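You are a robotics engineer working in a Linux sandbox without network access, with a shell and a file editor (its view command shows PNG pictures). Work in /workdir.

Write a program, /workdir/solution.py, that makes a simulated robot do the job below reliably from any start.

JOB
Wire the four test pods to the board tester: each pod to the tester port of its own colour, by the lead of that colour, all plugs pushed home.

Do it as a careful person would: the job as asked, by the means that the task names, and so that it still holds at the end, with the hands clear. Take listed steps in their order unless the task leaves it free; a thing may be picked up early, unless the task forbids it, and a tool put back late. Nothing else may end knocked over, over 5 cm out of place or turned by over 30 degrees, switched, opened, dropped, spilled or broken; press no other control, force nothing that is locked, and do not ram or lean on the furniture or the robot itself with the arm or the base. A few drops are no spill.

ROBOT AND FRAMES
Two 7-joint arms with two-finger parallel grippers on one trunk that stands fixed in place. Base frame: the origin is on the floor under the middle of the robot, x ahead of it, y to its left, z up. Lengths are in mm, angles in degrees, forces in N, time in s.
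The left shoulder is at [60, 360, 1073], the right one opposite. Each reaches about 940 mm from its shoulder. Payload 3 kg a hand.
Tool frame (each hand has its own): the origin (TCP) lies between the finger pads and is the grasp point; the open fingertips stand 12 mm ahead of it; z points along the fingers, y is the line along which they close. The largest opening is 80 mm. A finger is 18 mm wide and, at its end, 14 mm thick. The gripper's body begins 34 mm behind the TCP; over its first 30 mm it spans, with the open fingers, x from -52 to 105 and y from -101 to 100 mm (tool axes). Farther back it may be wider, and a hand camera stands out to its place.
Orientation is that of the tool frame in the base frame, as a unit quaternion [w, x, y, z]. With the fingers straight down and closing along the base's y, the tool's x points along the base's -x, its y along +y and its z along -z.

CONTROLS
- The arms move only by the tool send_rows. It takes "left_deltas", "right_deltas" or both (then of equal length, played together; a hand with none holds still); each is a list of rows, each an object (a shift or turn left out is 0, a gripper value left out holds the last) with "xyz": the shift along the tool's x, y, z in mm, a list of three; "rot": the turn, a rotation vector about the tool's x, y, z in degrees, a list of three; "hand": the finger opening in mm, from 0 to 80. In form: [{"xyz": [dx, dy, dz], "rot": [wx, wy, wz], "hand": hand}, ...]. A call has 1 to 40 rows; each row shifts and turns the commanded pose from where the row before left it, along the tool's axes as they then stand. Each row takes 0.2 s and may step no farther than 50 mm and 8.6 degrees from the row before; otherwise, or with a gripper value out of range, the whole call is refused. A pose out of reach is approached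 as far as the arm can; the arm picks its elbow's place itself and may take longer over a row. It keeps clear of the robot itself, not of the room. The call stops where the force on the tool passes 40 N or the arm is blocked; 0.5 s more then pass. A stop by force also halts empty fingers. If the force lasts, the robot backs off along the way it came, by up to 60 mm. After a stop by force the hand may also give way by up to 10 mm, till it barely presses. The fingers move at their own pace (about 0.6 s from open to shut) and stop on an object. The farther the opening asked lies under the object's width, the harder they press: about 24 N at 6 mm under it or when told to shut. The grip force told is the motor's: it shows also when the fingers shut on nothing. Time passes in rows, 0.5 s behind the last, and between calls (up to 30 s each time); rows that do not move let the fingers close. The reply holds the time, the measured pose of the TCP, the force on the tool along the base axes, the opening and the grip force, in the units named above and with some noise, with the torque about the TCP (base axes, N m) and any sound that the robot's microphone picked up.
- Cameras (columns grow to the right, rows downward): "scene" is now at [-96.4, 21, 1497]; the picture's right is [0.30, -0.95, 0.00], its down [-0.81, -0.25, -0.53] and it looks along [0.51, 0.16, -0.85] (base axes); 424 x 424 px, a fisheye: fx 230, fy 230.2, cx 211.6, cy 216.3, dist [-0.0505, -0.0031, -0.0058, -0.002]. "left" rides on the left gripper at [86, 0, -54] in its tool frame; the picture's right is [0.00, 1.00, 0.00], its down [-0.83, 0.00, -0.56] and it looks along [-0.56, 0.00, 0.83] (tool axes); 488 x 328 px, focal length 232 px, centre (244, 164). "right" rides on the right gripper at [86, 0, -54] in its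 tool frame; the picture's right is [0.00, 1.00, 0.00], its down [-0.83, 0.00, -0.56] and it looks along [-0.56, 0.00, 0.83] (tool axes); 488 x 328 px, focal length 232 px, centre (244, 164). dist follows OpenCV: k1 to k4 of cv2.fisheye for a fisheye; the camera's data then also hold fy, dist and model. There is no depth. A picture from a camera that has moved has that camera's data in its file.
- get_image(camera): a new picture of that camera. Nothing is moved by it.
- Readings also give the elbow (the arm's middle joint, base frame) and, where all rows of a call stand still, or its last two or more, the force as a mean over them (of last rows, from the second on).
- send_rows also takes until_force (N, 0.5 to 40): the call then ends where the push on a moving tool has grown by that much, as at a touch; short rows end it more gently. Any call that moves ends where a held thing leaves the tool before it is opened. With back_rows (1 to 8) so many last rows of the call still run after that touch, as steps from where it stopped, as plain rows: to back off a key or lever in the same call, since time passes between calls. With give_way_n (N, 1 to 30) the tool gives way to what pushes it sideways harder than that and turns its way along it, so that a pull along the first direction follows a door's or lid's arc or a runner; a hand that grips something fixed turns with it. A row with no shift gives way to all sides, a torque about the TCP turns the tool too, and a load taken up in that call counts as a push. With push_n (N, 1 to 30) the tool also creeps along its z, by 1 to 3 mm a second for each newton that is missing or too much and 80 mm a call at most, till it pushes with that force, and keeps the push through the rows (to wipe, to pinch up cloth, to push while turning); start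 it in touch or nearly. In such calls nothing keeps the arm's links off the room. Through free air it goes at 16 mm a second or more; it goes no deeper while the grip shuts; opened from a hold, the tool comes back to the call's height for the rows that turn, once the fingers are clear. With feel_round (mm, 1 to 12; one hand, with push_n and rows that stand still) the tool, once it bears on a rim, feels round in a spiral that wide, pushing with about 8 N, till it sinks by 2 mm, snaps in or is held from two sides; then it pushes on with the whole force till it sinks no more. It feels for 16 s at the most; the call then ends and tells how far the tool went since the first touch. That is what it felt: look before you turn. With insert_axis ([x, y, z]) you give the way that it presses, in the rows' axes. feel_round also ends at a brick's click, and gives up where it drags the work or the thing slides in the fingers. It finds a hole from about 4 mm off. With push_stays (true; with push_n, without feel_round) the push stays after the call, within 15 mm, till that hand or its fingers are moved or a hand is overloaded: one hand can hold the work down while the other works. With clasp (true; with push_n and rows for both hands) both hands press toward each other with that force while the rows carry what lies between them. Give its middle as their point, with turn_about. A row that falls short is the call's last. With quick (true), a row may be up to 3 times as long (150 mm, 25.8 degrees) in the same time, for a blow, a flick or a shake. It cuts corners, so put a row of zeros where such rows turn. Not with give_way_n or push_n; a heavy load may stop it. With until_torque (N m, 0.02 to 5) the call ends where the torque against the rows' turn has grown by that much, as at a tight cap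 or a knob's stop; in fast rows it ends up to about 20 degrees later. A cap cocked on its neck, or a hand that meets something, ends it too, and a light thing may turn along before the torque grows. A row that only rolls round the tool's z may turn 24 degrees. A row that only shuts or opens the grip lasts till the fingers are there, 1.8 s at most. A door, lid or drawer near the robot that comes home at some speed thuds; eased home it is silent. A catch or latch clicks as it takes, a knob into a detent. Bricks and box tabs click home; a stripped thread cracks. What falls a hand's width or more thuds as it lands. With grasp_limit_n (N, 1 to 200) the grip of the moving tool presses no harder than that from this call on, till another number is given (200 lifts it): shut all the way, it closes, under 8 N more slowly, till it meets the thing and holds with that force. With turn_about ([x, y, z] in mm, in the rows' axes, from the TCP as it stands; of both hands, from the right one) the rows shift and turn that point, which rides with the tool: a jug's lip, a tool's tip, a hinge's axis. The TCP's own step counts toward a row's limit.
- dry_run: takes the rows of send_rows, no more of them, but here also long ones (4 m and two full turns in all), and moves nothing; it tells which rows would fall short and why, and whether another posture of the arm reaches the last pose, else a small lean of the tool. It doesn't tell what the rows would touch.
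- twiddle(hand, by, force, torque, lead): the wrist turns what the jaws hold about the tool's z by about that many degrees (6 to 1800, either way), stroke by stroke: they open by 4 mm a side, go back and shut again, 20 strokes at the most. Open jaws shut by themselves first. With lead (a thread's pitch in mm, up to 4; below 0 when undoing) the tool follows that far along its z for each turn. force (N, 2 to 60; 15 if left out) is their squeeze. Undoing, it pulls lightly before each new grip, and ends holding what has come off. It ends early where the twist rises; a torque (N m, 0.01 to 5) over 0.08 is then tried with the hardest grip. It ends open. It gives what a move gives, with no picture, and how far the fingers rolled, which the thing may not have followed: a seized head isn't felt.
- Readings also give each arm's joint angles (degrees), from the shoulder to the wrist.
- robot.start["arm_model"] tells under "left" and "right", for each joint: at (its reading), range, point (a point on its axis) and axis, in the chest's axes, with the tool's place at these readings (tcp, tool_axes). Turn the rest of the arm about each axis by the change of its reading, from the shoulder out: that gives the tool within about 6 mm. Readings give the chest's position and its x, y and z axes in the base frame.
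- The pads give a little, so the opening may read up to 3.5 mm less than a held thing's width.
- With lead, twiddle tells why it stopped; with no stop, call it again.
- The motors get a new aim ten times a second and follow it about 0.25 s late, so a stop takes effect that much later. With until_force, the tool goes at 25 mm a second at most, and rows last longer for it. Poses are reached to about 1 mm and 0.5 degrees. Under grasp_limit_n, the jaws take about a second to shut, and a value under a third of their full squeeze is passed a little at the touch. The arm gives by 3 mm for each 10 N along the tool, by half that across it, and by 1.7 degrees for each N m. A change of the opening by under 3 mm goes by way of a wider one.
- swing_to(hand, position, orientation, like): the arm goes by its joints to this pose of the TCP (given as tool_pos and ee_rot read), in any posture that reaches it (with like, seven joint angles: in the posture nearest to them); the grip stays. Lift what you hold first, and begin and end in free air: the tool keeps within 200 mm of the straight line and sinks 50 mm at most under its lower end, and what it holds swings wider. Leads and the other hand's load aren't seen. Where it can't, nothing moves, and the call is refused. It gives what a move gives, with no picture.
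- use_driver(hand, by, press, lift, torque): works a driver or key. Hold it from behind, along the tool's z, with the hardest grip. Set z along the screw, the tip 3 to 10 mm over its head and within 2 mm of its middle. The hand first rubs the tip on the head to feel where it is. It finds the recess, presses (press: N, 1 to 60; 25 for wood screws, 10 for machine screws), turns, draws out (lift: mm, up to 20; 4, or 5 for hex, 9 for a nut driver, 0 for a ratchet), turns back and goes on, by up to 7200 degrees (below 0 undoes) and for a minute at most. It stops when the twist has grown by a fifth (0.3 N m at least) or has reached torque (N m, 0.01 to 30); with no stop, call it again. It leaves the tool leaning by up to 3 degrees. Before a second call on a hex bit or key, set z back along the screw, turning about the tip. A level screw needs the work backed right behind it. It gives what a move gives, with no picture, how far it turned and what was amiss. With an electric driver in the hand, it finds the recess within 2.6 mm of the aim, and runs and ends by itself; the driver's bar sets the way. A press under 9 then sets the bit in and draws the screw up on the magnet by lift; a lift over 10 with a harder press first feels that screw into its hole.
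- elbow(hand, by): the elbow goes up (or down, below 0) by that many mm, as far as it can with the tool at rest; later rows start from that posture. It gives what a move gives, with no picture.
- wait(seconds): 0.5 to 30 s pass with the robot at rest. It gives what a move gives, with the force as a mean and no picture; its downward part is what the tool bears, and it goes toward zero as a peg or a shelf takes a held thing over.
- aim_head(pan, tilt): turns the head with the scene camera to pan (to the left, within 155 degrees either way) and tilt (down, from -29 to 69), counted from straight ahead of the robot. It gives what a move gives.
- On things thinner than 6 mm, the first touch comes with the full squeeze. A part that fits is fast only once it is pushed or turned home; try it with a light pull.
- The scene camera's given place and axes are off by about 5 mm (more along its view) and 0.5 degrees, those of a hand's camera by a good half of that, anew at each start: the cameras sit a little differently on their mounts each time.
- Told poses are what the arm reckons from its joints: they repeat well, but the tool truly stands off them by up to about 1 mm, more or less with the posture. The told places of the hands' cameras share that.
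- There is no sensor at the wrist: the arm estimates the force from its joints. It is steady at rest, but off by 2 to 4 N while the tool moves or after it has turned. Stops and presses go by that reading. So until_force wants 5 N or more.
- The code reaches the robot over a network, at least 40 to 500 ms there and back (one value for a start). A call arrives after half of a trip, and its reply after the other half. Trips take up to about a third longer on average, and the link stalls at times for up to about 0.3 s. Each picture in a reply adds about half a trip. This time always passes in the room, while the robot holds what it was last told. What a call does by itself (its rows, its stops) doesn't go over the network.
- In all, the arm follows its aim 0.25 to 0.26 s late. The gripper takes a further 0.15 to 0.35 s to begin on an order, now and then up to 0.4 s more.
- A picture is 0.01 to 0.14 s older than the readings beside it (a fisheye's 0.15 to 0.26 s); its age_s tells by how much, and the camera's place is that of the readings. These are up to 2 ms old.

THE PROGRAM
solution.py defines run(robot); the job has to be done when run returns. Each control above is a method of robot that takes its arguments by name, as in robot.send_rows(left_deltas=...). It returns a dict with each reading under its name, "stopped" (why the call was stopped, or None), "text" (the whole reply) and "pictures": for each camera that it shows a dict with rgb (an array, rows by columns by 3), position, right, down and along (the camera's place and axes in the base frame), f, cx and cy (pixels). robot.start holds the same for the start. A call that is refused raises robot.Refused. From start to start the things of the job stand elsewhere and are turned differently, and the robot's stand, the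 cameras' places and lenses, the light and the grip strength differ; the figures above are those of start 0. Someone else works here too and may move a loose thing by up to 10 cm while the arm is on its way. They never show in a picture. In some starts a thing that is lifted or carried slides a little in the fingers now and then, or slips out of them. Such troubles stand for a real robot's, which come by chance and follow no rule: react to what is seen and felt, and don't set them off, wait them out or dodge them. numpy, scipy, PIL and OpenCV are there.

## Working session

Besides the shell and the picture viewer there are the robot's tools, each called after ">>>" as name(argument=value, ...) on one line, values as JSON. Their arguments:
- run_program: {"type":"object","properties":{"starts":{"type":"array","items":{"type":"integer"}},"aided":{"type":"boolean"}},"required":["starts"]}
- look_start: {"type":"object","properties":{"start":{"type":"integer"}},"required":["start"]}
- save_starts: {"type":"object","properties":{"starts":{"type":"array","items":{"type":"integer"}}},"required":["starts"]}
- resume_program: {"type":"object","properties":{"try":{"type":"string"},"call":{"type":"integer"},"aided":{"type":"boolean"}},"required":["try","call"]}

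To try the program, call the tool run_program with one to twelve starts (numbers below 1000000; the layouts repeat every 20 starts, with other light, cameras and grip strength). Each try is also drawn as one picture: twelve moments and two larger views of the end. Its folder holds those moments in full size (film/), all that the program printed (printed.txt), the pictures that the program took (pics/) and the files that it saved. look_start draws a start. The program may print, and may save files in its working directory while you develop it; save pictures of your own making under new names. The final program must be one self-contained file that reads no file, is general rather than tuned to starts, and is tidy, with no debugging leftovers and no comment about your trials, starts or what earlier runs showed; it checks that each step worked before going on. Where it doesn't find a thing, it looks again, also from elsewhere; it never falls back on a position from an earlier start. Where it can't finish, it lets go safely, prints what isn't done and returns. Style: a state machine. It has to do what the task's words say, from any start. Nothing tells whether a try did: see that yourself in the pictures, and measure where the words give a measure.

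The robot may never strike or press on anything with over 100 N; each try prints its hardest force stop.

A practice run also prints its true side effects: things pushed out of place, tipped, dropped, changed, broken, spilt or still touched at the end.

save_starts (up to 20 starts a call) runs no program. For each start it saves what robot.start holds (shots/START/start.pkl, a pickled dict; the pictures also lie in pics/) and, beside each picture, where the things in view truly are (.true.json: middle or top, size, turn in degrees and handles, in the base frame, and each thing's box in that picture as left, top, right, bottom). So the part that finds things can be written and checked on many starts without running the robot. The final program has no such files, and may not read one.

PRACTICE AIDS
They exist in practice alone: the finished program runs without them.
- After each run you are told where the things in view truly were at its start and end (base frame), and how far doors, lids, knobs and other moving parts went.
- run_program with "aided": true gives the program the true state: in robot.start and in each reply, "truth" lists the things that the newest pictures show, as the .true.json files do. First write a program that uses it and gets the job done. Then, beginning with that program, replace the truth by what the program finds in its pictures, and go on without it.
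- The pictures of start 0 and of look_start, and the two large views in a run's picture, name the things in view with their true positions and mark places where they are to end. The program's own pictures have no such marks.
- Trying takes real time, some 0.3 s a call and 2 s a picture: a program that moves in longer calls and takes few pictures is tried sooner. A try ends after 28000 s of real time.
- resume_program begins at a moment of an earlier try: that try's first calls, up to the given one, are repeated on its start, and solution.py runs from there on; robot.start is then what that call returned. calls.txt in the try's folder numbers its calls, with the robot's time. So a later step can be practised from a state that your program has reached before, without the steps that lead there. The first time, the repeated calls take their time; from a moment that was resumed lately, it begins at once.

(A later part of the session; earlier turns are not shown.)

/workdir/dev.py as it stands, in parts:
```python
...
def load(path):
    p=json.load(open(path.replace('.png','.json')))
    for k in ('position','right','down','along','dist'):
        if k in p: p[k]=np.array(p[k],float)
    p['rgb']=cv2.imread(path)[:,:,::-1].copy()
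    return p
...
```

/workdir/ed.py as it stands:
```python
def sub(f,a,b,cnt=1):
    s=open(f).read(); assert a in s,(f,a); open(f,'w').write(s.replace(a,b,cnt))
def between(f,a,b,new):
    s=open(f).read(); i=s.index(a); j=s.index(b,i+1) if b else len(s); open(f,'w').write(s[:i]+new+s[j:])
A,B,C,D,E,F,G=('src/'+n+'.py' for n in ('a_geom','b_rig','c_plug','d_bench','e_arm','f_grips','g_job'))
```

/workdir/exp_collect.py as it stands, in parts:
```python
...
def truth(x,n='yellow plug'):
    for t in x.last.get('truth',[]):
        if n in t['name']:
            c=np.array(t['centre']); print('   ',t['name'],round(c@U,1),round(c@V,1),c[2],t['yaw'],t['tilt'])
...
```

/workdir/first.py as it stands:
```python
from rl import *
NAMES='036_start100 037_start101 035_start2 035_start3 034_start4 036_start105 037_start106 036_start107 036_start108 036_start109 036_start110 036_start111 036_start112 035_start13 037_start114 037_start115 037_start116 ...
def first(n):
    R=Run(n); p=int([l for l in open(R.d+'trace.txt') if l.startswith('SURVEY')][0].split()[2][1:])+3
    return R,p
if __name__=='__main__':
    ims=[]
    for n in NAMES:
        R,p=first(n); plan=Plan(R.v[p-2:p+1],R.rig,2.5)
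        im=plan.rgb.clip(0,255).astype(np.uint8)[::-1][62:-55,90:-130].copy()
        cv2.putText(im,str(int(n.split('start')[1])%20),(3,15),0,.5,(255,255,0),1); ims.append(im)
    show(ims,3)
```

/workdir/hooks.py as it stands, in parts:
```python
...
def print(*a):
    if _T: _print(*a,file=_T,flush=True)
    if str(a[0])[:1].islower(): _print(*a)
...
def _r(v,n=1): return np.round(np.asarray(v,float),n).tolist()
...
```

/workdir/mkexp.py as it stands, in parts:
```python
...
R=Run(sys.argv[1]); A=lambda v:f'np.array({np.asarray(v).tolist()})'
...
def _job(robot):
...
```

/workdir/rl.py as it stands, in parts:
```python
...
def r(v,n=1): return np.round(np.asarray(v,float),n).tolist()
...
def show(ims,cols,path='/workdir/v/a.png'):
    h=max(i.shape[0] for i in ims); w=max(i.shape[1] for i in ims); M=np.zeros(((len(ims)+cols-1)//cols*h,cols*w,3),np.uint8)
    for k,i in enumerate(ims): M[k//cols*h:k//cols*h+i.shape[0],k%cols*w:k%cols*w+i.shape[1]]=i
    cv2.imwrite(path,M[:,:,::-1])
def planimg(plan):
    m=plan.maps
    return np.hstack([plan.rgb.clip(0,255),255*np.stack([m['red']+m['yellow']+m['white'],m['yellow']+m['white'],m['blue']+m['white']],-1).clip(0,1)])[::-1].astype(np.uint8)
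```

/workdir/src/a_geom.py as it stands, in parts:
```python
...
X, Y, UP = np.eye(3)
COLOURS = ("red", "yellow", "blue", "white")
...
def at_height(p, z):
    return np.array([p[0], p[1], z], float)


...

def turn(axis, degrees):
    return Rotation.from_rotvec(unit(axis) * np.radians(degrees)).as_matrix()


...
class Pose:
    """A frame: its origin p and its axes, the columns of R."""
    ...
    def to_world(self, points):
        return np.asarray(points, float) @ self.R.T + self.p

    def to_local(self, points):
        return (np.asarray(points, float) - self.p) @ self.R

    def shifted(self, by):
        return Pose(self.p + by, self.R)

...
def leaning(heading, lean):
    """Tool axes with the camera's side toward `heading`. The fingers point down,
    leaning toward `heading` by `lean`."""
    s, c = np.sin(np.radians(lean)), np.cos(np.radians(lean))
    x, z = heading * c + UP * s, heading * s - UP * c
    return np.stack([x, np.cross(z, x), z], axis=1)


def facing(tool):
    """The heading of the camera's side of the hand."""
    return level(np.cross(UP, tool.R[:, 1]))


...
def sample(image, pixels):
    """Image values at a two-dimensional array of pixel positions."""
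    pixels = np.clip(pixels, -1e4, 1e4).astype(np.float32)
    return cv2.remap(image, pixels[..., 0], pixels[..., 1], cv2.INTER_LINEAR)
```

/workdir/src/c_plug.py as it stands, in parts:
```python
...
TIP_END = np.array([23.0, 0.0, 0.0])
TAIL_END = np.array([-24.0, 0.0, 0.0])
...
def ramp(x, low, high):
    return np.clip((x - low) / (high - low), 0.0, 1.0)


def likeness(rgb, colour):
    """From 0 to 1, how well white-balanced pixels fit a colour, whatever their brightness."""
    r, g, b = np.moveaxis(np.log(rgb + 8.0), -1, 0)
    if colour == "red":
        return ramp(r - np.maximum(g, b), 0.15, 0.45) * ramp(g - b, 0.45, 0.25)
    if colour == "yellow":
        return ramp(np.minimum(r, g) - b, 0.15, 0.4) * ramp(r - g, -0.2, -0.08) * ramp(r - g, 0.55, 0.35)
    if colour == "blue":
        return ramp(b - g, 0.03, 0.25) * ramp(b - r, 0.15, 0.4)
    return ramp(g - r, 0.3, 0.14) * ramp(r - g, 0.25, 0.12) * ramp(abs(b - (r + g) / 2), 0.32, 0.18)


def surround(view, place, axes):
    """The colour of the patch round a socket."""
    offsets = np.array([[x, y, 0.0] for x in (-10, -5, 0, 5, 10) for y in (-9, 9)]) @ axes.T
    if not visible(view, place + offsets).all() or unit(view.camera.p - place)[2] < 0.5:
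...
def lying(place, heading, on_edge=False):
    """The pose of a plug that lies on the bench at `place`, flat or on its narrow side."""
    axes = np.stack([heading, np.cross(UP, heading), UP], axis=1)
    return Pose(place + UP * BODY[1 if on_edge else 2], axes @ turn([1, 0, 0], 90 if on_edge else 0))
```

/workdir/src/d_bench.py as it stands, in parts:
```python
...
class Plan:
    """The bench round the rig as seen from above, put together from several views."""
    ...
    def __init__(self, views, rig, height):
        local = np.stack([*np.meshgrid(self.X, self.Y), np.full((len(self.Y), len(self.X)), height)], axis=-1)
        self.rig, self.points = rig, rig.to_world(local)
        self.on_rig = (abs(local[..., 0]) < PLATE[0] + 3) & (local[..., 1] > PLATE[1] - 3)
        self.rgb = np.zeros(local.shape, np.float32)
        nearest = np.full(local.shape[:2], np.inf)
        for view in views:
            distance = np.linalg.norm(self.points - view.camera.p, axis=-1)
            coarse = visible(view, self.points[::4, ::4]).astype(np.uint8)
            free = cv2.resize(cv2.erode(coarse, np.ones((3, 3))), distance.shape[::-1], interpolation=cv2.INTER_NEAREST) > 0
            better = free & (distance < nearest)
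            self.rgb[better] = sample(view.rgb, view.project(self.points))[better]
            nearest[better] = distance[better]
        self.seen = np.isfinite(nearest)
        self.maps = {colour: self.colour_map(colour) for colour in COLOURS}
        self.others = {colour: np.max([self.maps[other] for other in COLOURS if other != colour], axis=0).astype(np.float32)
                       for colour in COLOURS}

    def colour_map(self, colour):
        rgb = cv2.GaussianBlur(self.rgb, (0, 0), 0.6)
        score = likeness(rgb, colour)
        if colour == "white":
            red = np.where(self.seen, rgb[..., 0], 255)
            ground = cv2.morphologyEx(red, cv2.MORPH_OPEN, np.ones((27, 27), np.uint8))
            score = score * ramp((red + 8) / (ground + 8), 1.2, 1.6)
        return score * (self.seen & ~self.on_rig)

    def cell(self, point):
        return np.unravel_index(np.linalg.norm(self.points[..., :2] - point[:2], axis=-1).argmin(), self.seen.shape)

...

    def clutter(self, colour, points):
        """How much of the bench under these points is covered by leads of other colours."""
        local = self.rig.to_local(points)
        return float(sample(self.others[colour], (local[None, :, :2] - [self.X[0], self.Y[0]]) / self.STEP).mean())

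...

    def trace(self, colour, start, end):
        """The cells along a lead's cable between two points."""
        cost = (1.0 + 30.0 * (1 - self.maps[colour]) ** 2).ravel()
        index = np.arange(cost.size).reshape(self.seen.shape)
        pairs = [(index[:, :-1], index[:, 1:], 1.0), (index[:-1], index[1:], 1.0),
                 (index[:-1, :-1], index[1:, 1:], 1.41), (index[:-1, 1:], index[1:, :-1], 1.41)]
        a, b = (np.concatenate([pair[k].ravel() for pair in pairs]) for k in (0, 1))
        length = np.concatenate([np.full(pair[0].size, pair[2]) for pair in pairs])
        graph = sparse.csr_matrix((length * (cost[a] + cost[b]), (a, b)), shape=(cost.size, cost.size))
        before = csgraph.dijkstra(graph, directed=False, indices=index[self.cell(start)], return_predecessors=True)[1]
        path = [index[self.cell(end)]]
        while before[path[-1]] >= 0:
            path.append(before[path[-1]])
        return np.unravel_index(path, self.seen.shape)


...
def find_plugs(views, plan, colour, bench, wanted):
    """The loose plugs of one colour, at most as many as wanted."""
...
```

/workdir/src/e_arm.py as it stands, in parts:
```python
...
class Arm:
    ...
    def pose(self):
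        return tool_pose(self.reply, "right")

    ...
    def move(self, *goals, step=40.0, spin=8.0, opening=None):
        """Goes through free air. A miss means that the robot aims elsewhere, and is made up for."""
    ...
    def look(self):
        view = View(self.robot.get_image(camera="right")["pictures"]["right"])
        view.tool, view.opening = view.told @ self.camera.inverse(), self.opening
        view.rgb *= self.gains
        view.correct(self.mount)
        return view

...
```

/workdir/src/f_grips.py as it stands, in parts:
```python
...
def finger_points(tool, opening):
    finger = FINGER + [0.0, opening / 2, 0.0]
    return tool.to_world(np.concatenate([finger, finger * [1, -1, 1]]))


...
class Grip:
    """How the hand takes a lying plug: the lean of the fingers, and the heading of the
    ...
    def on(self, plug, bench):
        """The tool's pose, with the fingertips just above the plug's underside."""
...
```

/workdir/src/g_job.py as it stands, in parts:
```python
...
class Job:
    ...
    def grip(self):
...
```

```bash
cd /workdir; cut -c1-130 runs/038_start107/trace.txt | grep -v "loose\|GRIP>" | head -40; python3 - <<'EOF'
import pickle,numpy as np
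s,log=pickle.load(open('/workdir/runs/038_start107/log.pkl','rb'))
for i,(n,k,o,p) in enumerate(log[:30]):
    if n=='send_rows' and i>14: print(i+1,len(k['right_deltas']),o['right_tool_pos'],o['right_contact_force'],o['right_width'],o.get('heard'))
EOF
```

```text
CHOOSE>GRIP #7 p3 t639 blue 6 [144.0, -107.3, 7.6] [60.0, 1.0, 91.0] (15, 0) 
   watch p4 [0.55] [144.8, -108.0, 9.6] [60.0, -3.0, 91.0] err[2.0, 1.9, -1.1] tilt 90
   #11 ['until_force'] at [145.0, -108.1, 18.1] off [0.4, 0.6, -0.3] F [1.0, 2.0, -0.0] w 25.2  
   #15 ['until_force'] at [139.4, -135.8, 18.5] off [0.2, 0.9, -0.5] F [-0.0, -1.0, -1.0] w 10.2  
STAGE>LAY_FLAT #16 p4 t652 blue None [140.0, -136.0, 5.5] [60.0, 0.0, 0.0] (15, 0.0) 
   watch p5 [0.61] [139.9, -134.6, 9.4] [58.0, 4.0, 90.0] err[1.3, 1.5, -1.1] tilt 90
LAY_FLAT>CHOOSE #22 p5 t662 
CHOOSE>GRIP #29 p8 t669 blue 6 [139.4, -132.9, 7.2] [50.0, -2.0, 90.0] (30, 0) 
   watch p9 [0.59] [138.7, -132.2, 7.9] [49.0, -5.0, 91.0] err[-0.5, 0.0, -1.3] tilt 90
   #33 ['until_force'] at [137.1, -130.7, 18.7] off [0.0, 0.6, -0.1] F [-1.0, 1.0, -0.0] w 24.9  
   #37 ['until_force'] at [126.2, -142.8, 19.1] off [-0.6, -0.1, -0.2] F [-0.0, 0.0, 1.0] w 10.2  
STAGE>LAY_FLAT #38 p9 t682 blue None [128.0, -144.0, 5.5] [49.0, 0.0, 0.0] (30, 0.0) 
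   watch p10 [0.65] [128.6, -142.7, 10.0] [50.0, 3.0, 90.0] err[-0.1, 2.2, -0.7] tilt 90
LAY_FLAT>CHOOSE #44 p10 t691 
CHOOSE>GRIP #59 p17 t707 red 3 [-57.7, -142.4, 8.3] [3.0, -2.0, 89.0] (30, 0) 
   watch p18 [0.79] [-57.8, -141.7, 11.5] [3.0, 5.0, 90.0] err[-0.2, 2.7, -1.0] tilt 88
   #63 ['until_force'] at [-58.6, -139.4, 21.0] off [-0.1, 1.0, -0.1] F [2.0, -1.0, -0.0] w 24.9  
   #67 ['until_force'] at [-75.2, -140.5, 20.9] off [0.6, 1.9, 1.1] F [-0.0, -2.0, 5.0] w 10.2  
STAGE>LAY_FLAT #68 p18 t721 red None [-76.0, -144.0, 5.5] [3.0, 0.0, 0.0] (30, 0.0) 
   watch p19 [0.8] [-73.3, -143.4, 11.2] [3.0, -6.0, 91.0] err[-1.0, 2.4, -1.8] tilt 86
LAY_FLAT>CHOOSE #74 p19 t730 
CHOOSE>GRIP #89 p26 t746 red 0 [-73.5, -144.6, 8.8] [-1.0, -3.0, 88.0] (30, 0) 
   watch p27 [0.84] [-73.6, -144.7, 12.2] [-1.0, -1.0, 90.0] err[-1.1, 3.4, -1.4] tilt 86
   #93 ['until_force'] at [-73.4, -142.6, 21.5] off [-0.3, 0.3, 0.2] F [1.0, -2.0, -1.0] w 24.9  
   #97 ['until_force'] at [-64.4, -134.3, 21.5] off [-0.5, 0.7, 2.8] F [-1.0, 1.0, 3.0] w 10.2  stopped in row 4 TOUCH
STAGE>LAY_FLAT #98 p27 t759 red None [-64.0, -136.0, 5.5] [-1.0, 0.0, 0.0] (30, 0.0) 
   watch p28 [0.82] [-63.0, -137.0, 12.2] [1.0, -6.0, 91.0] err[0.3, 2.4, -1.4] tilt 86
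LAY_FLAT>CHOOSE #104 p28 t768 
end {'red': ['[-61.8, -137.9, 8.8] [5.0, -6.0, 90.0]'], 'yellow': [], 'blue': ['[130.8, -141.9, 7.1] [46.0, 0.0, 90.0]'], 'white':
16 2 [591.2, -138.0, 778.6] [-0.9, -0.8, -0.8] 25.2 None
17 2 [591.4, -138.0, 803.5] [-0.4, -0.6, -1.1] 25.2 None
19 2 [591.2, -137.8, 803.4] [-0.8, -0.7, -0.9] 0.0 None
20 3 [607.8, -133.4, 798.7] [-1.0, -0.6, -0.8] 0.0 None
21 16 [625.1, -129.1, 785.0] [-1.0, -0.5, -0.8] 0.0 None
22 5 [624.7, -129.5, 899.9] [-1.3, -1.3, -2.0] 0.0 None
23 10 [652.0, -119.1, 926.6] [-0.3, -1.8, -1.3] 0.0 None
25 7 [531.9, 0.5, 926.5] [0.6, -2.0, -1.1] 0.0 None
27 7 [411.2, 121.2, 926.8] [0.8, -1.6, -0.6] 0.0 None
30 13 [593.1, -133.5, 803.6] [-1.0, -1.5, 0.5] 24.9 None
```

```bash
cd /workdir; sed -n '460,467p' runs/038_start107/calls.txt | cut -c1-120; wc -l runs/038_start107/calls.txt; cat > e5.py <<'EOF'
def exp(robot):
    j=_job(robot); j.seated={1,5,4,7,2}; arm=j.arm
    def tr(tag):
        arm.look(); c=[t for t in robot.truth if t['name']=='blue plug' and t['centre'][2]<790]
        print(tag,_r(j.rig.to_local(arm.pose.p)),_r(arm.reply['right_contact_force']),[(_r(j.rig.to_local(t['centre'])),t['tilt'],t.get('yaw',t.get('turn'))) for t in c]); return c[0]
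    t=tr('start'); 
    plug=lying(at_height(np.array(t['centre']),j.bench),facing(arm.aim),True)
    tool=Grip(15).on(plug,j.bench); way=-tool.R[:,1]*np.copysign(1.0,tool.R[:,1]@j.front)
    top=tool.shifted(13.0*way+(j.bench+17-finger_points(tool,0.0)[:,2].min())*UP)
    arm.grip(0.0); arm.move(top.shifted(6*UP))
    for a,z in ((0,0),(0,-2),(0,-4),(4,-4),(8,-5),(12,-6),(16,-7),(20,-7),(20,20)):
        arm.move(top.shifted(a*way+z*UP),step=2.0); tr(f'at {a} {z}')
EOF
python3 mkexp.py 036_start107 e5.py
```

```text
460 652.5 s send_rows
461 653.5 s send_rows
462 653.6 s get_image
463 655.1 s send_rows
464 656.4 s send_rows
465 660.2 s send_rows
466 661.8 s send_rows
467 664.5 s send_rows
554 runs/038_start107/calls.txt
```

>>> resume_program(try="038_start107", call=462, aided=true)

```text
start 107: the program ran to its end; ended at 672 s after 21 calls; force stops 0; side effects: none; picture: runs/039_start107/film.png
truly, at the start (base frame, mm): white lead middle [484.0, -97.0, 763.0]; white plug middle [359.0, 18.0, 765.0], turned -133.0 degrees; white plug middle [610.0, -212.0, 765.0], turned -133.0 degrees; red lead middle [587.0, -90.0, 763.0]; red plug middle [499.0, 55.0, 768.0], turned -158.0 degrees; red plug middle [702.0, -215.0, 765.0], turned -135.0 degrees; yellow lead middle [481.0, 0.0, 763.0]; yellow plug middle [347.0, 106.0, 765.0], turned -128.0 degrees; yellow plug middle [614.0, -105.0, 766.0], turned -130.0 degrees; blue lead middle [512.0, 26.0, 763.0]; blue plug middle [378.0, 131.0, 765.0], turned -128.0 degrees; blue plug middle [645.0, -80.0, 765.0], turned -128.0 degrees; hand brush middle [686.0, 234.0, 799.0], turned 143.0 degrees; scorched mouse shell middle [905.0, -85.0, 774.0], turned 107.0 degrees
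truly, at the end (base frame, mm): white lead middle [682.0, 2.0, 878.0]; white plug middle [605.0, 52.0, 803.0], turned -45.0 degrees; white plug middle [723.0, -77.0, 797.0], turned 135.0 degrees; red lead middle [582.0, 63.0, 793.0]; red plug middle [662.0, -2.0, 776.0], turned -107.0 degrees; yellow lead middle [590.0, 119.0, 825.0]; yellow plug middle [494.0, 151.0, 797.0], turned -45.0 degrees; yellow plug middle [628.0, 29.0, 803.0], turned 136.0 degrees; blue lead middle [586.0, 23.0, 797.0]; blue plug middle [560.0, 97.0, 803.0], turned -45.0 degrees; blue plug middle [584.0, -135.0, 768.0], turned -179.0 degrees; scorched mouse shell middle [905.0, -85.0, 774.0], turned 107.0 degrees; hand brush middle [686.0, 234.0, 799.0], turned 143.0 degrees
start [139.3, -135.9, 43.3] [-1.0, -0.6, -1.1] [([137.8, -134.6, 7.8], 90, -167.0)]
at 0 0 [144.1, -123.0, 31.3] [-0.3, 1.0, -0.9] [([137.8, -134.6, 7.8], 90, -167.0)]
at 0 -2 [144.3, -122.9, 30.8] [-2.2, -0.1, 2.7] [([137.8, -134.6, 7.8], 90, 13.0)]
at 0 -4 [144.3, -122.7, 30.8] [-3.2, -1.4, 6.2] [([137.8, -134.6, 7.8], 90, 13.0)]
at 4 -4 [147.0, -118.8, 31.3] [-1.6, -3.2, 8.4] [([139.3, -131.7, 9.8], 90, 13.0)]
at 8 -5 [149.4, -114.8, 30.9] [2.3, -2.9, 8.1] [([140.7, -130.3, 9.8], 90, 13.0)]
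at 12 -6 [151.7, -111.2, 29.5] [3.8, -1.3, 6.8] [([142.1, -127.5, 9.8], 90, 13.0)]
at 16 -7 [152.1, -109.7, 24.1] [-0.6, -0.4, -0.5] [([132.2, -138.8, 7.8], 90, -179.0)]
at 20 -7 [153.9, -106.6, 24.5] [-0.9, -0.7, -1.8] [([132.2, -138.8, 7.8], 90, -179.0)]
at 20 20 [154.1, -106.0, 51.8] [-1.6, -0.4, -3.0] [([132.2, -138.8, 7.8], 90, -179.0)]
```

```bash
cd /workdir; python3 - <<'EOF'
import glob,cv2,numpy as np
fs=sorted(glob.glob('/workdir/runs/039_start107/pics/*right.png'),key=lambda f:int(f.split('/')[-1].split('_')[0]))
ims=[cv2.resize(cv2.imread(f)[120:250,170:320],None,fx=2,fy=2,interpolation=cv2.INTER_CUBIC) for f in fs][-9:-1]
cv2.imwrite('v/a.png',np.vstack([np.hstack(ims[:4]),np.hstack(ims[4:])]))
EOF
```

```text
(no output)
```

View /workdir/v/a.png

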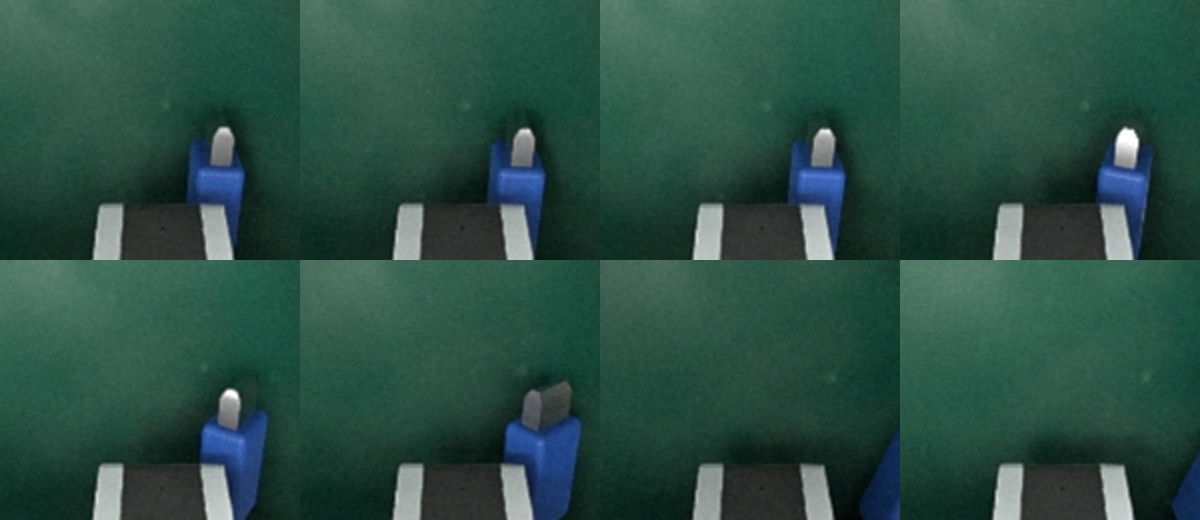

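```bash
cd /workdir; cat > e5.py <<'EOF'
def exp(robot):
    j=_job(robot); j.seated={1,5,4,7,2}; arm=j.arm
    def tr(tag):
        arm.look(); c=[t for t in robot.truth if t['name']=='blue plug' and t['centre'][2]<790]
        print(tag,_r(j.rig.to_local(arm.pose.p)),_r(arm.reply['right_contact_force']),[(_r(j.rig.to_local(t['centre']))) for t in c]); return c[0]
    t=tr('start'); h=facing(arm.aim); c=at_height(np.array(t['centre']),j.bench)
    way=np.cross(UP,h); way=-way*np.copysign(1.0,way@j.front)
    axes=turn(np.cross(UP,way),20.0)@leaning(h,0.0)
    s=np.sign(axes[:,1]@way)
    top=Pose(c+17*UP+5.0*way-axes@[0,s*10,12.3],axes)
    arm.grip(0.0); arm.move(top.shifted(6*UP))
    for a,z in ((0,-2.5),(6,-3.5),(11,-3),(17,-4),(23,-7.5),(27,-11),(27,0),(27,25)):
        arm.move(top.shifted(a*way+z*UP),step=2.0); tr(f'at {a} {z}')
EOF
python3 mkexp.py 036_start107 e5.py; cat > seq.py <<'EOF'
import glob,cv2,numpy as np,sys
fs=sorted(glob.glob(f'/workdir/runs/{sys.argv[1]}/pics/*right.png'),key=lambda f:int(f.split('/')[-1].split('_')[0]))
ims=[cv2.resize(cv2.imread(f)[110:250,160:330],None,fx=1.6,fy=1.6,interpolation=cv2.INTER_CUBIC) for f in fs][-8:]
cv2.imwrite('v/a.png',np.vstack([np.hstack(ims[:4]),np.hstack(ims[4:])]))
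EOF
```

```text
(no output)
```

>>> resume_program(try="038_start107", call=462, aided=true)

```text
start 107: the program ran to its end; ended at 673 s after 19 calls; force stops 0; side effects: none; picture: runs/040_start107/film.png
truly, at the start (base frame, mm): white lead middle [484.0, -97.0, 763.0]; white plug middle [359.0, 18.0, 765.0], turned -133.0 degrees; white plug middle [610.0, -212.0, 765.0], turned -133.0 degrees; red lead middle [587.0, -90.0, 763.0]; red plug middle [499.0, 55.0, 768.0], turned -158.0 degrees; red plug middle [702.0, -215.0, 765.0], turned -135.0 degrees; yellow lead middle [481.0, 0.0, 763.0]; yellow plug middle [347.0, 106.0, 765.0], turned -128.0 degrees; yellow plug middle [614.0, -105.0, 766.0], turned -130.0 degrees; blue lead middle [512.0, 26.0, 763.0]; blue plug middle [378.0, 131.0, 765.0], turned -128.0 degrees; blue plug middle [645.0, -80.0, 765.0], turned -128.0 degrees; hand brush middle [686.0, 234.0, 799.0], turned 143.0 degrees; scorched mouse shell middle [905.0, -85.0, 774.0], turned 107.0 degrees
truly, at the end (base frame, mm): white lead middle [684.0, 4.0, 878.0]; white plug middle [605.0, 52.0, 803.0], turned -45.0 degrees; white plug middle [723.0, -76.0, 797.0], turned 135.0 degrees; red lead middle [582.0, 63.0, 793.0]; red plug middle [447.0, -2.0, 769.0], turned -132.0 degrees; red plug middle [662.0, -2.0, 776.0], turned -107.0 degrees; yellow lead middle [590.0, 119.0, 825.0]; yellow plug middle [494.0, 151.0, 797.0], turned -45.0 degrees; yellow plug middle [628.0, 29.0, 803.0], turned 136.0 degrees; blue lead middle [586.0, 22.0, 797.0]; blue plug middle [560.0, 97.0, 803.0], turned -45.0 degrees; blue plug middle [594.0, -135.0, 768.0], turned -173.0 degrees; scorched mouse shell middle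 [905.0, -85.0, 774.0], turned 107.0 degrees; hand brush middle [686.0, 234.0, 799.0], turned 143.0 degrees
start [139.4, -136.0, 43.4] [-1.0, -0.6, -1.1] [[137.8, -134.6, 7.8]]
at 0 -2.5 [138.3, -133.9, 31.5] [-1.3, -0.4, 3.6] [[138.5, -133.8, 8.8]]
at 6 -3.5 [141.0, -129.1, 30.7] [-2.2, -1.7, 3.7] [[139.3, -131.7, 9.8]]
at 11 -3 [143.0, -124.7, 29.3] [-1.1, -2.2, 1.1] [[139.3, -131.7, 9.8]]
at 17 -4 [146.5, -119.8, 28.1] [-0.9, 0.6, 0.3] [[138.5, -132.4, 7.8]]
at 23 -7.5 [149.2, -114.3, 25.0] [-1.3, 0.1, 0.5] [[139.3, -131.7, 8.8]]
at 27 -11 [151.8, -110.9, 23.9] [-1.9, -3.0, 5.1] [[141.4, -129.6, 9.8]]
at 27 0 [151.9, -110.4, 31.3] [0.8, -0.3, -1.6] [[139.3, -131.7, 7.8]]
at 27 25 [150.8, -111.4, 56.8] [-0.1, 0.6, -1.3] [[139.3, -131.7, 7.8]]
```

```bash
cd /workdir; python3 seq.py 040_start107
```

```text
(no output)
```

View /workdir/v/a.png

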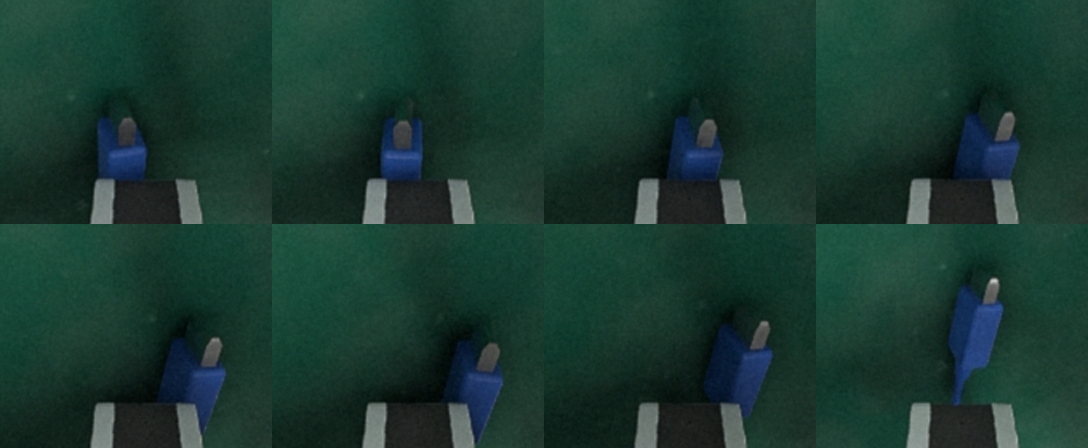

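```bash
cd /workdir
cat > e5.py <<'EOF'
def exp(robot):
    j=_job(robot); j.seated={1,5,4,7,2}; arm=j.arm
    def tr(tag):
        arm.look(); c=[t for t in robot.truth if t['name']=='blue plug' and t['centre'][2]<790]
        print(tag,_r(j.rig.to_local(arm.pose.p)),_r(arm.reply['right_contact_force']),[(_r(j.rig.to_local(t['centre']))) for t in c]); return c[0]
    t=tr('start'); h=facing(arm.aim); c=at_height(np.array(t['centre']),j.bench)
    plug=lying(c,h,True)
    tool=Grip(15).on(plug,j.bench); way=-tool.R[:,1]*np.copysign(1.0,tool.R[:,1]@j.front)
    top=tool.shifted(-6.5*way+(j.bench+17-finger_points(tool,0.0)[:,2].min())*UP)
    arm.grip(12.0); arm.move(top.shifted(6*UP))
    for a,z in ((0,-2.5),(6,-2),(13,-3.5),(18,-6),(23,-8.5),(23,-5),(23,0),(23,25)):
        arm.move(top.shifted(a*way+z*UP),step=2.0); tr(f'at {a} {z}')
EOF
python3 mkexp.py 036_start107 e5.py
```

```text
(no output)
```

>>> resume_program(try="038_start107", call=462, aided=true)

```text
start 107: the program ran to its end; ended at 672 s after 19 calls; force stops 0; side effects: none; picture: runs/041_start107/film.png
truly, at the start (base frame, mm): white lead middle [484.0, -97.0, 763.0]; white plug middle [359.0, 18.0, 765.0], turned -133.0 degrees; white plug middle [610.0, -212.0, 765.0], turned -133.0 degrees; red lead middle [587.0, -90.0, 763.0]; red plug middle [499.0, 55.0, 768.0], turned -158.0 degrees; red plug middle [702.0, -215.0, 765.0], turned -135.0 degrees; yellow lead middle [481.0, 0.0, 763.0]; yellow plug middle [347.0, 106.0, 765.0], turned -128.0 degrees; yellow plug middle [614.0, -105.0, 766.0], turned -130.0 degrees; blue lead middle [512.0, 26.0, 763.0]; blue plug middle [378.0, 131.0, 765.0], turned -128.0 degrees; blue plug middle [645.0, -80.0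, 765.0], turned -128.0 degrees; hand brush middle [686.0, 234.0, 799.0], turned 143.0 degrees; scorched mouse shell middle [905.0, -85.0, 774.0], turned 107.0 degrees
truly, at the end (base frame, mm): white lead middle [682.0, 2.0, 878.0]; white plug middle [605.0, 52.0, 803.0], turned -45.0 degrees; white plug middle [723.0, -77.0, 797.0], turned 135.0 degrees; red lead middle [582.0, 63.0, 793.0]; red plug middle [662.0, -2.0, 776.0], turned -107.0 degrees; yellow lead middle [590.0, 119.0, 825.0]; yellow plug middle [494.0, 151.0, 797.0], turned -45.0 degrees; yellow plug middle [628.0, 29.0, 803.0], turned 136.0 degrees; blue lead middle [587.0, 24.0, 797.0]; blue plug middle [560.0, 97.0, 803.0], turned -45.0 degrees; blue plug middle [592.0, -134.0, 768.0], turned -169.0 degrees; scorched mouse shell middle [905.0, -85.0, 774.0], turned 107.0 degrees; hand brush middle [686.0, 234.0, 799.0], turned 143.0 degrees
start [139.4, -136.0, 43.4] [-1.0, -0.6, -1.1] [[137.8, -134.6, 7.8]]
at 0 -2.5 [134.5, -139.7, 30.6] [-0.7, -0.4, 3.9] [[137.8, -134.6, 8.8]]
at 6 -2 [137.7, -134.0, 31.3] [-0.8, -1.4, 3.0] [[140.0, -131.0, 9.8]]
at 13 -3.5 [141.4, -127.7, 29.1] [0.1, -2.2, 2.7] [[142.1, -127.5, 9.8]]
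at 18 -6 [143.1, -124.2, 26.4] [0.4, -1.1, 2.7] [[142.1, -126.1, 8.8]]
at 23 -8.5 [146.0, -119.5, 24.5] [0.3, 0.2, 3.8] [[144.2, -123.9, 4.8]]
at 23 -5 [145.5, -120.2, 25.9] [-0.4, -0.4, -1.0] [[143.5, -124.7, 6.8]]
at 23 0 [145.8, -120.5, 31.3] [-0.3, -0.6, -2.6] [[142.1, -127.5, 8.8]]
at 23 25 [145.8, -119.8, 56.8] [-1.8, -0.7, -3.5] [[137.1, -132.4, 7.8]]
```

```bash
cd /workdir
cat > t1.py <<'EOF'
from first import *
for n in NAMES:
    R,p=first(n); out=[]
    vs=R.v[p-2:p+1]; plan=Plan(vs,R.rig,5.0)
    T={}
    for k in range(p-2,p+1):
        for t in R.truth[k]:
            if 'plug' in t['name']: T[(t['name'].split()[0],tuple(t['centre']))]=1
    for c,ctr in T:
        if c not in('yellow','white'): continue
        i,j=plan.cell(np.array(ctr)); px=np.median(plan.rgb[i-3:i+4,j-5:j+6].reshape(-1,3),0)
        l=np.log(px+8); out.append(f'{c[0]}{px.astype(int).tolist()} {min(l[0],l[1])-l[2]:.2f}'.replace(', ',','))
    print(n[9:],r(R.g,2),' '.join(sorted(out)))
EOF
python3 t1.py
```

```text
100 [0.94, 0.99, 1.08] w[191,190,189] 0.01 w[201,200,199] 0.00 y[163,136,31] 1.29 y[229,198,82] 0.82
101 [0.97, 0.99, 1.05] w[183,181,179] 0.01 w[237,237,238] -0.00 y[238,211,104] 0.67 y[241,209,106] 0.64
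2 [0.97, 0.99, 1.04] w[201,197,191] 0.03 w[245,244,243] 0.01 y[177,145,38] 1.19 y[190,155,47] 1.08
3 [1.02, 1.0, 0.98] w[214,215,215] -0.00 w[223,223,224] -0.00 y[219,189,93] 0.67 y[222,190,88] 0.72
4 [0.98, 1.0, 1.02] w[225,223,223] 0.00 w[230,228,228] 0.00 y[180,149,37] 1.25 y[238,210,94] 0.76
105 [0.99, 1.0, 1.0] w[252,255,255] -0.01 w[253,255,255] -0.01 y[252,213,55] 1.25 y[253,255,200] 0.22
106 [0.97, 0.99, 1.05] w[218,216,213] 0.01 w[226,225,221] 0.02 y[217,187,82] 0.77 y[228,194,82] 0.81
107 [0.99, 0.99, 1.02] w[218,217,217] 0.00 w[229,229,229] 0.00 y[169,140,37] 1.18 y[177,147,43] 1.10
108 [0.95, 0.99, 1.06] w[189,187,187] 0.00 w[207,207,206] 0.01 y[222,192,89] 0.72 y[222,194,82] 0.81
109 [0.98, 1.0, 1.02] w[194,193,191] 0.01 w[245,246,248] -0.01 y[210,180,73] 0.84 y[226,195,76] 0.88
110 [1.04, 0.97, 0.99] w[194,194,193] 0.01 w[198,199,197] 0.01 y[181,151,40] 1.20 y[202,172,75] 0.78
111 [1.0, 1.0, 0.99] w[213,214,214] -0.00 w[221,221,221] -0.00 y[201,173,83] 0.69 y[222,192,88] 0.73
112 [1.01, 1.0, 0.99] w[197,198,196] 0.01 w[214,214,212] 0.01 y[228,193,59] 1.09 y[256,232,111] 0.70
13 [0.98, 1.0, 1.02] w[200,201,197] 0.02 w[250,255,258] -0.03 y[250,225,111] 0.67 y[250,239,115] 0.69
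114 [1.02, 0.99, 0.99] w[233,233,228] 0.02 w[245,247,248] -0.01 y[183,153,39] 1.21 y[185,154,40] 1.21
115 [1.01, 0.99, 0.99] w[238,244,251] -0.05 w[258,253,252] 0.00 y[189,163,58] 0.94 y[225,195,81] 0.83
116 [0.97, 0.99, 1.04] w[213,212,210] 0.01 w[230,230,230] -0.00 y[189,158,52] 1.02 y[203,170,57] 1.01
117 [1.01, 0.98, 1.0] w[220,219,215] 0.02 w[236,235,231] 0.02 y[210,176,62] 0.97 y[211,177,66] 0.91
118 [1.0, 0.98, 1.02] w[234,235,232] 0.01 w[251,251,248] 0.01 y[188,160,53] 1.01 y[210,178,58] 1.03
119 [0.98, 1.0, 1.02] w[221,221,221] -0.00 w[242,243,242] 0.00 y[194,166,77] 0.71 y[237,204,80] 0.87
```

```bash
cd /workdir; cat > e.py <<'EOF'
from ed import *
sub(C,'''    if colour == "yellow":
        return ramp(np.minimum(r, g) - b, 0.15, 0.4) * ramp(r - g, -0.2, -0.08) * ramp(r - g, 0.55, 0.35)
    if colour == "blue":
        return ramp(b - g, 0.03, 0.25) * ramp(b - r, 0.15, 0.4)
    return ramp(g - r, 0.3, 0.14) * ramp(r - g, 0.25, 0.12) * ramp(abs(b - (r + g) / 2), 0.32, 0.18)
''','''    if colour == "blue":
        return ramp(b - g, 0.03, 0.25) * ramp(b - r, 0.15, 0.4)
    glare = ramp(rgb[..., :2].min(axis=-1), 215.0, 240.0)
    yellowish = ramp(np.minimum(r, g) - b, 0.15 - 0.09 * glare, 0.4 - 0.26 * glare)
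    if colour == "yellow":
        return yellowish * ramp(r - g, -0.2, -0.08) * ramp(r - g, 0.55, 0.35)
    return ramp(g - r, 0.3, 0.14) * ramp(r - g, 0.25, 0.12) * ramp(abs(b - (r + g) / 2), 0.32, 0.18) * (1 - yellowish)
''')
between(D,'    def clutter(self','    def trace(self','''    def values(self, image, points):
        return sample(image, (self.rig.to_local(points)[None, :, :2] - [self.X[0], self.Y[0]]) / self.STEP)[0]

    def clutter(self, colour, points):
        """How much of the bench under these points is covered by leads of other colours."""
        return float(self.values(self.others[colour], points).mean())

    def route(self, colour, plugs):
        """The course of a loose lead, from the first plug's tip to the second's."""
        first, second = plugs
        cable = self.points[self.trace(colour, second.to_world(TAIL_END), first.to_world(TAIL_END))]
        return np.vstack([first.to_world(TIP_END), ndimage.uniform_filter1d(cable, 9, axis=0)[::4], second.to_world(TIP_END)])

    def crossings(self, routes):
        """Where leads cross: the upper one, the lower one, and how far along the upper one it is, from 0 to 1."""
        found = []
        for (one, route), (other, other_route) in itertools.permutations(routes.items(), 2):
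            shares = cuts(route[:-1], route[1:], other_route)
            for i, j in np.argwhere(np.isfinite(shares)):
                near = route[i] + shares[i, j] * (route[i + 1] - route[i]) + np.vstack([np.eye(3), -np.eye(3)]) * self.STEP
                if self.values(self.maps[one] - self.maps[other], near).mean() > 0:
                    found.append((one, other, (i + shares[i, j]) / (len(route) - 1)))
        return found

''')
sub(D,'''        return score * (self.seen & ~self.on_rig)''','''        return (score * (self.seen & ~self.on_rig)).astype(np.float32)''')
sub(D,'''for other in COLOURS if other != colour], axis=0).astype(np.float32)''','''for other in COLOURS if other != colour], axis=0)''')
sub(A,'''def turn(axis, degrees):''','''def cuts(starts, ends, line):
    """For each stretch and each piece of a line, as seen from above: at what share
    of the stretch they cut each other, or NaN."""
    way, piece, offset = (ends - starts)[:, None], np.diff(line, axis=0)[None], line[None, :-1] - starts[:, None]
    area = np.cross(way, piece)[..., 2] + 1e-9
    share, along = np.cross(offset, piece)[..., 2] / area, np.cross(offset, way)[..., 2] / area
    return np.where((share >= 0) & (share < 1) & (along >= 0) & (along < 1), share, np.nan)


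def turn(axis, degrees):''')
EOF
python3 e.py; cat > t1.py <<'EOF'
from first import *
for n in NAMES:
    R,p=first(n); vs=R.v[p-2:p+1]; plan=Plan(vs,R.rig,5.0)
    loose={c:sorted(find_plugs(vs,plan,c,R.rig.p[2],2),key=lambda P:R.rig.to_local(P.p)[0]) for c in COLOURS}
    routes={c:plan.route(c,v) for c,v in loose.items() if len(v)==2}
    print(int(n.split('start')[1])%20,[c for c in COLOURS if c not in routes],[f'{a[0]}>{b[0]} {s:.2f}' for a,b,s in plan.crossings(routes)],flush=True)
EOF
time python3 t1.py
```

```text
0 [] ['y>b 0.13', 'y>b 0.53', 'y>b 0.55', 'y>b 0.58']
1 [] ['w>r 0.80']
2 [] ['r>w 0.52']
3 [] ['y>b 0.15', 'b>y 0.70']
4 [] []
5 [] ['y>b 0.15', 'b>y 0.50', 'b>y 0.50', 'b>y 0.50', 'b>y 0.50', 'b>y 0.50', 'b>y 0.50', 'b>y 0.50', 'b>y 0.50', 'b>y 0.50', 'b>y 0.50', 'b>y 0.50', 'b>y 0.80']
6 [] []
7 [] ['r>b 0.04', 'y>r 0.38', 'y>r 0.40', 'y>r 0.42', 'y>r 0.43', 'y>r 0.45', 'y>r 0.52', 'y>r 0.52', 'y>r 0.52', 'y>r 0.52', 'y>r 0.53', 'y>r 0.53', 'y>r 0.53', 'y>r 0.53', 'y>r 0.55', 'y>r 0.55', 'y>r 0.55', 'y>r 0.55', 'y>r 0.57', 'y>r 0.57', 'y>r 0.57', 'y>r 0.57', 'y>r 0.58', 'y>r 0.58', 'y>r 0.58', 'y>r 0.58', 'y>r 0.60', 'y>r 0.60', 'y>r 0.60', 'y>r 0.60', 'y>r 0.62', 'y>r 0.62', 'y>r 0.62', 'y>r 0.62', 'y>r 0.63', 'y>r 0.63', 'y>r 0.63', 'y>r 0.63']
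8 [] []
9 [] ['y>r 0.13', 'w>r 0.08', 'w>y 0.26']
10 [] ['b>y 0.94']
11 [] []
12 [] []
13 [] []
14 [] ['w>r 0.11']
15 [] ['r>w 0.82']
16 [] ['r>w 0.51', 'w>r 0.57', 'w>r 0.57', 'w>r 0.57']
17 [] []
18 [] []
19 [] []
real	1m18.579s
user	1m18.112s
sys	0m0.743s
```

```bash
cd /workdir; cat > t2.py <<'EOF'
from first import *
ims=[]
for k in map(int,sys.argv[1:]):
    R,p=first(NAMES[k]); vs=R.v[p-2:p+1]; plan=Plan(vs,R.rig,5.0)
    loose={c:sorted(find_plugs(vs,plan,c,R.rig.p[2],2),key=lambda P:R.rig.to_local(P.p)[0]) for c in COLOURS}
    routes={c:plan.route(c,v) for c,v in loose.items() if len(v)==2}
    im=planimg(plan); w=im.shape[1]//2
    a,b=[cv2.resize(x,None,fx=2,fy=2,interpolation=cv2.INTER_CUBIC) for x in (im[:,:w],im[:,w:])]
    for c,rt in routes.items():
        q=R.rig.to_local(rt); px=np.stack([(q[:,0]-Plan.X[0])/1.25*2+.5,(im.shape[0]-1-(q[:,1]-Plan.Y[0])/1.25)*2+.5],1)
        cv2.polylines(b,[px.round().astype(np.int32)],False,(0,255,0) if c in('red','blue') else (255,0,255),1)
    ims+=[a[150:420,330:980],b[150:420,330:980]]
show(ims,2)
EOF
python3 t2.py 7 5 16 0
```

```text
(no output)
```

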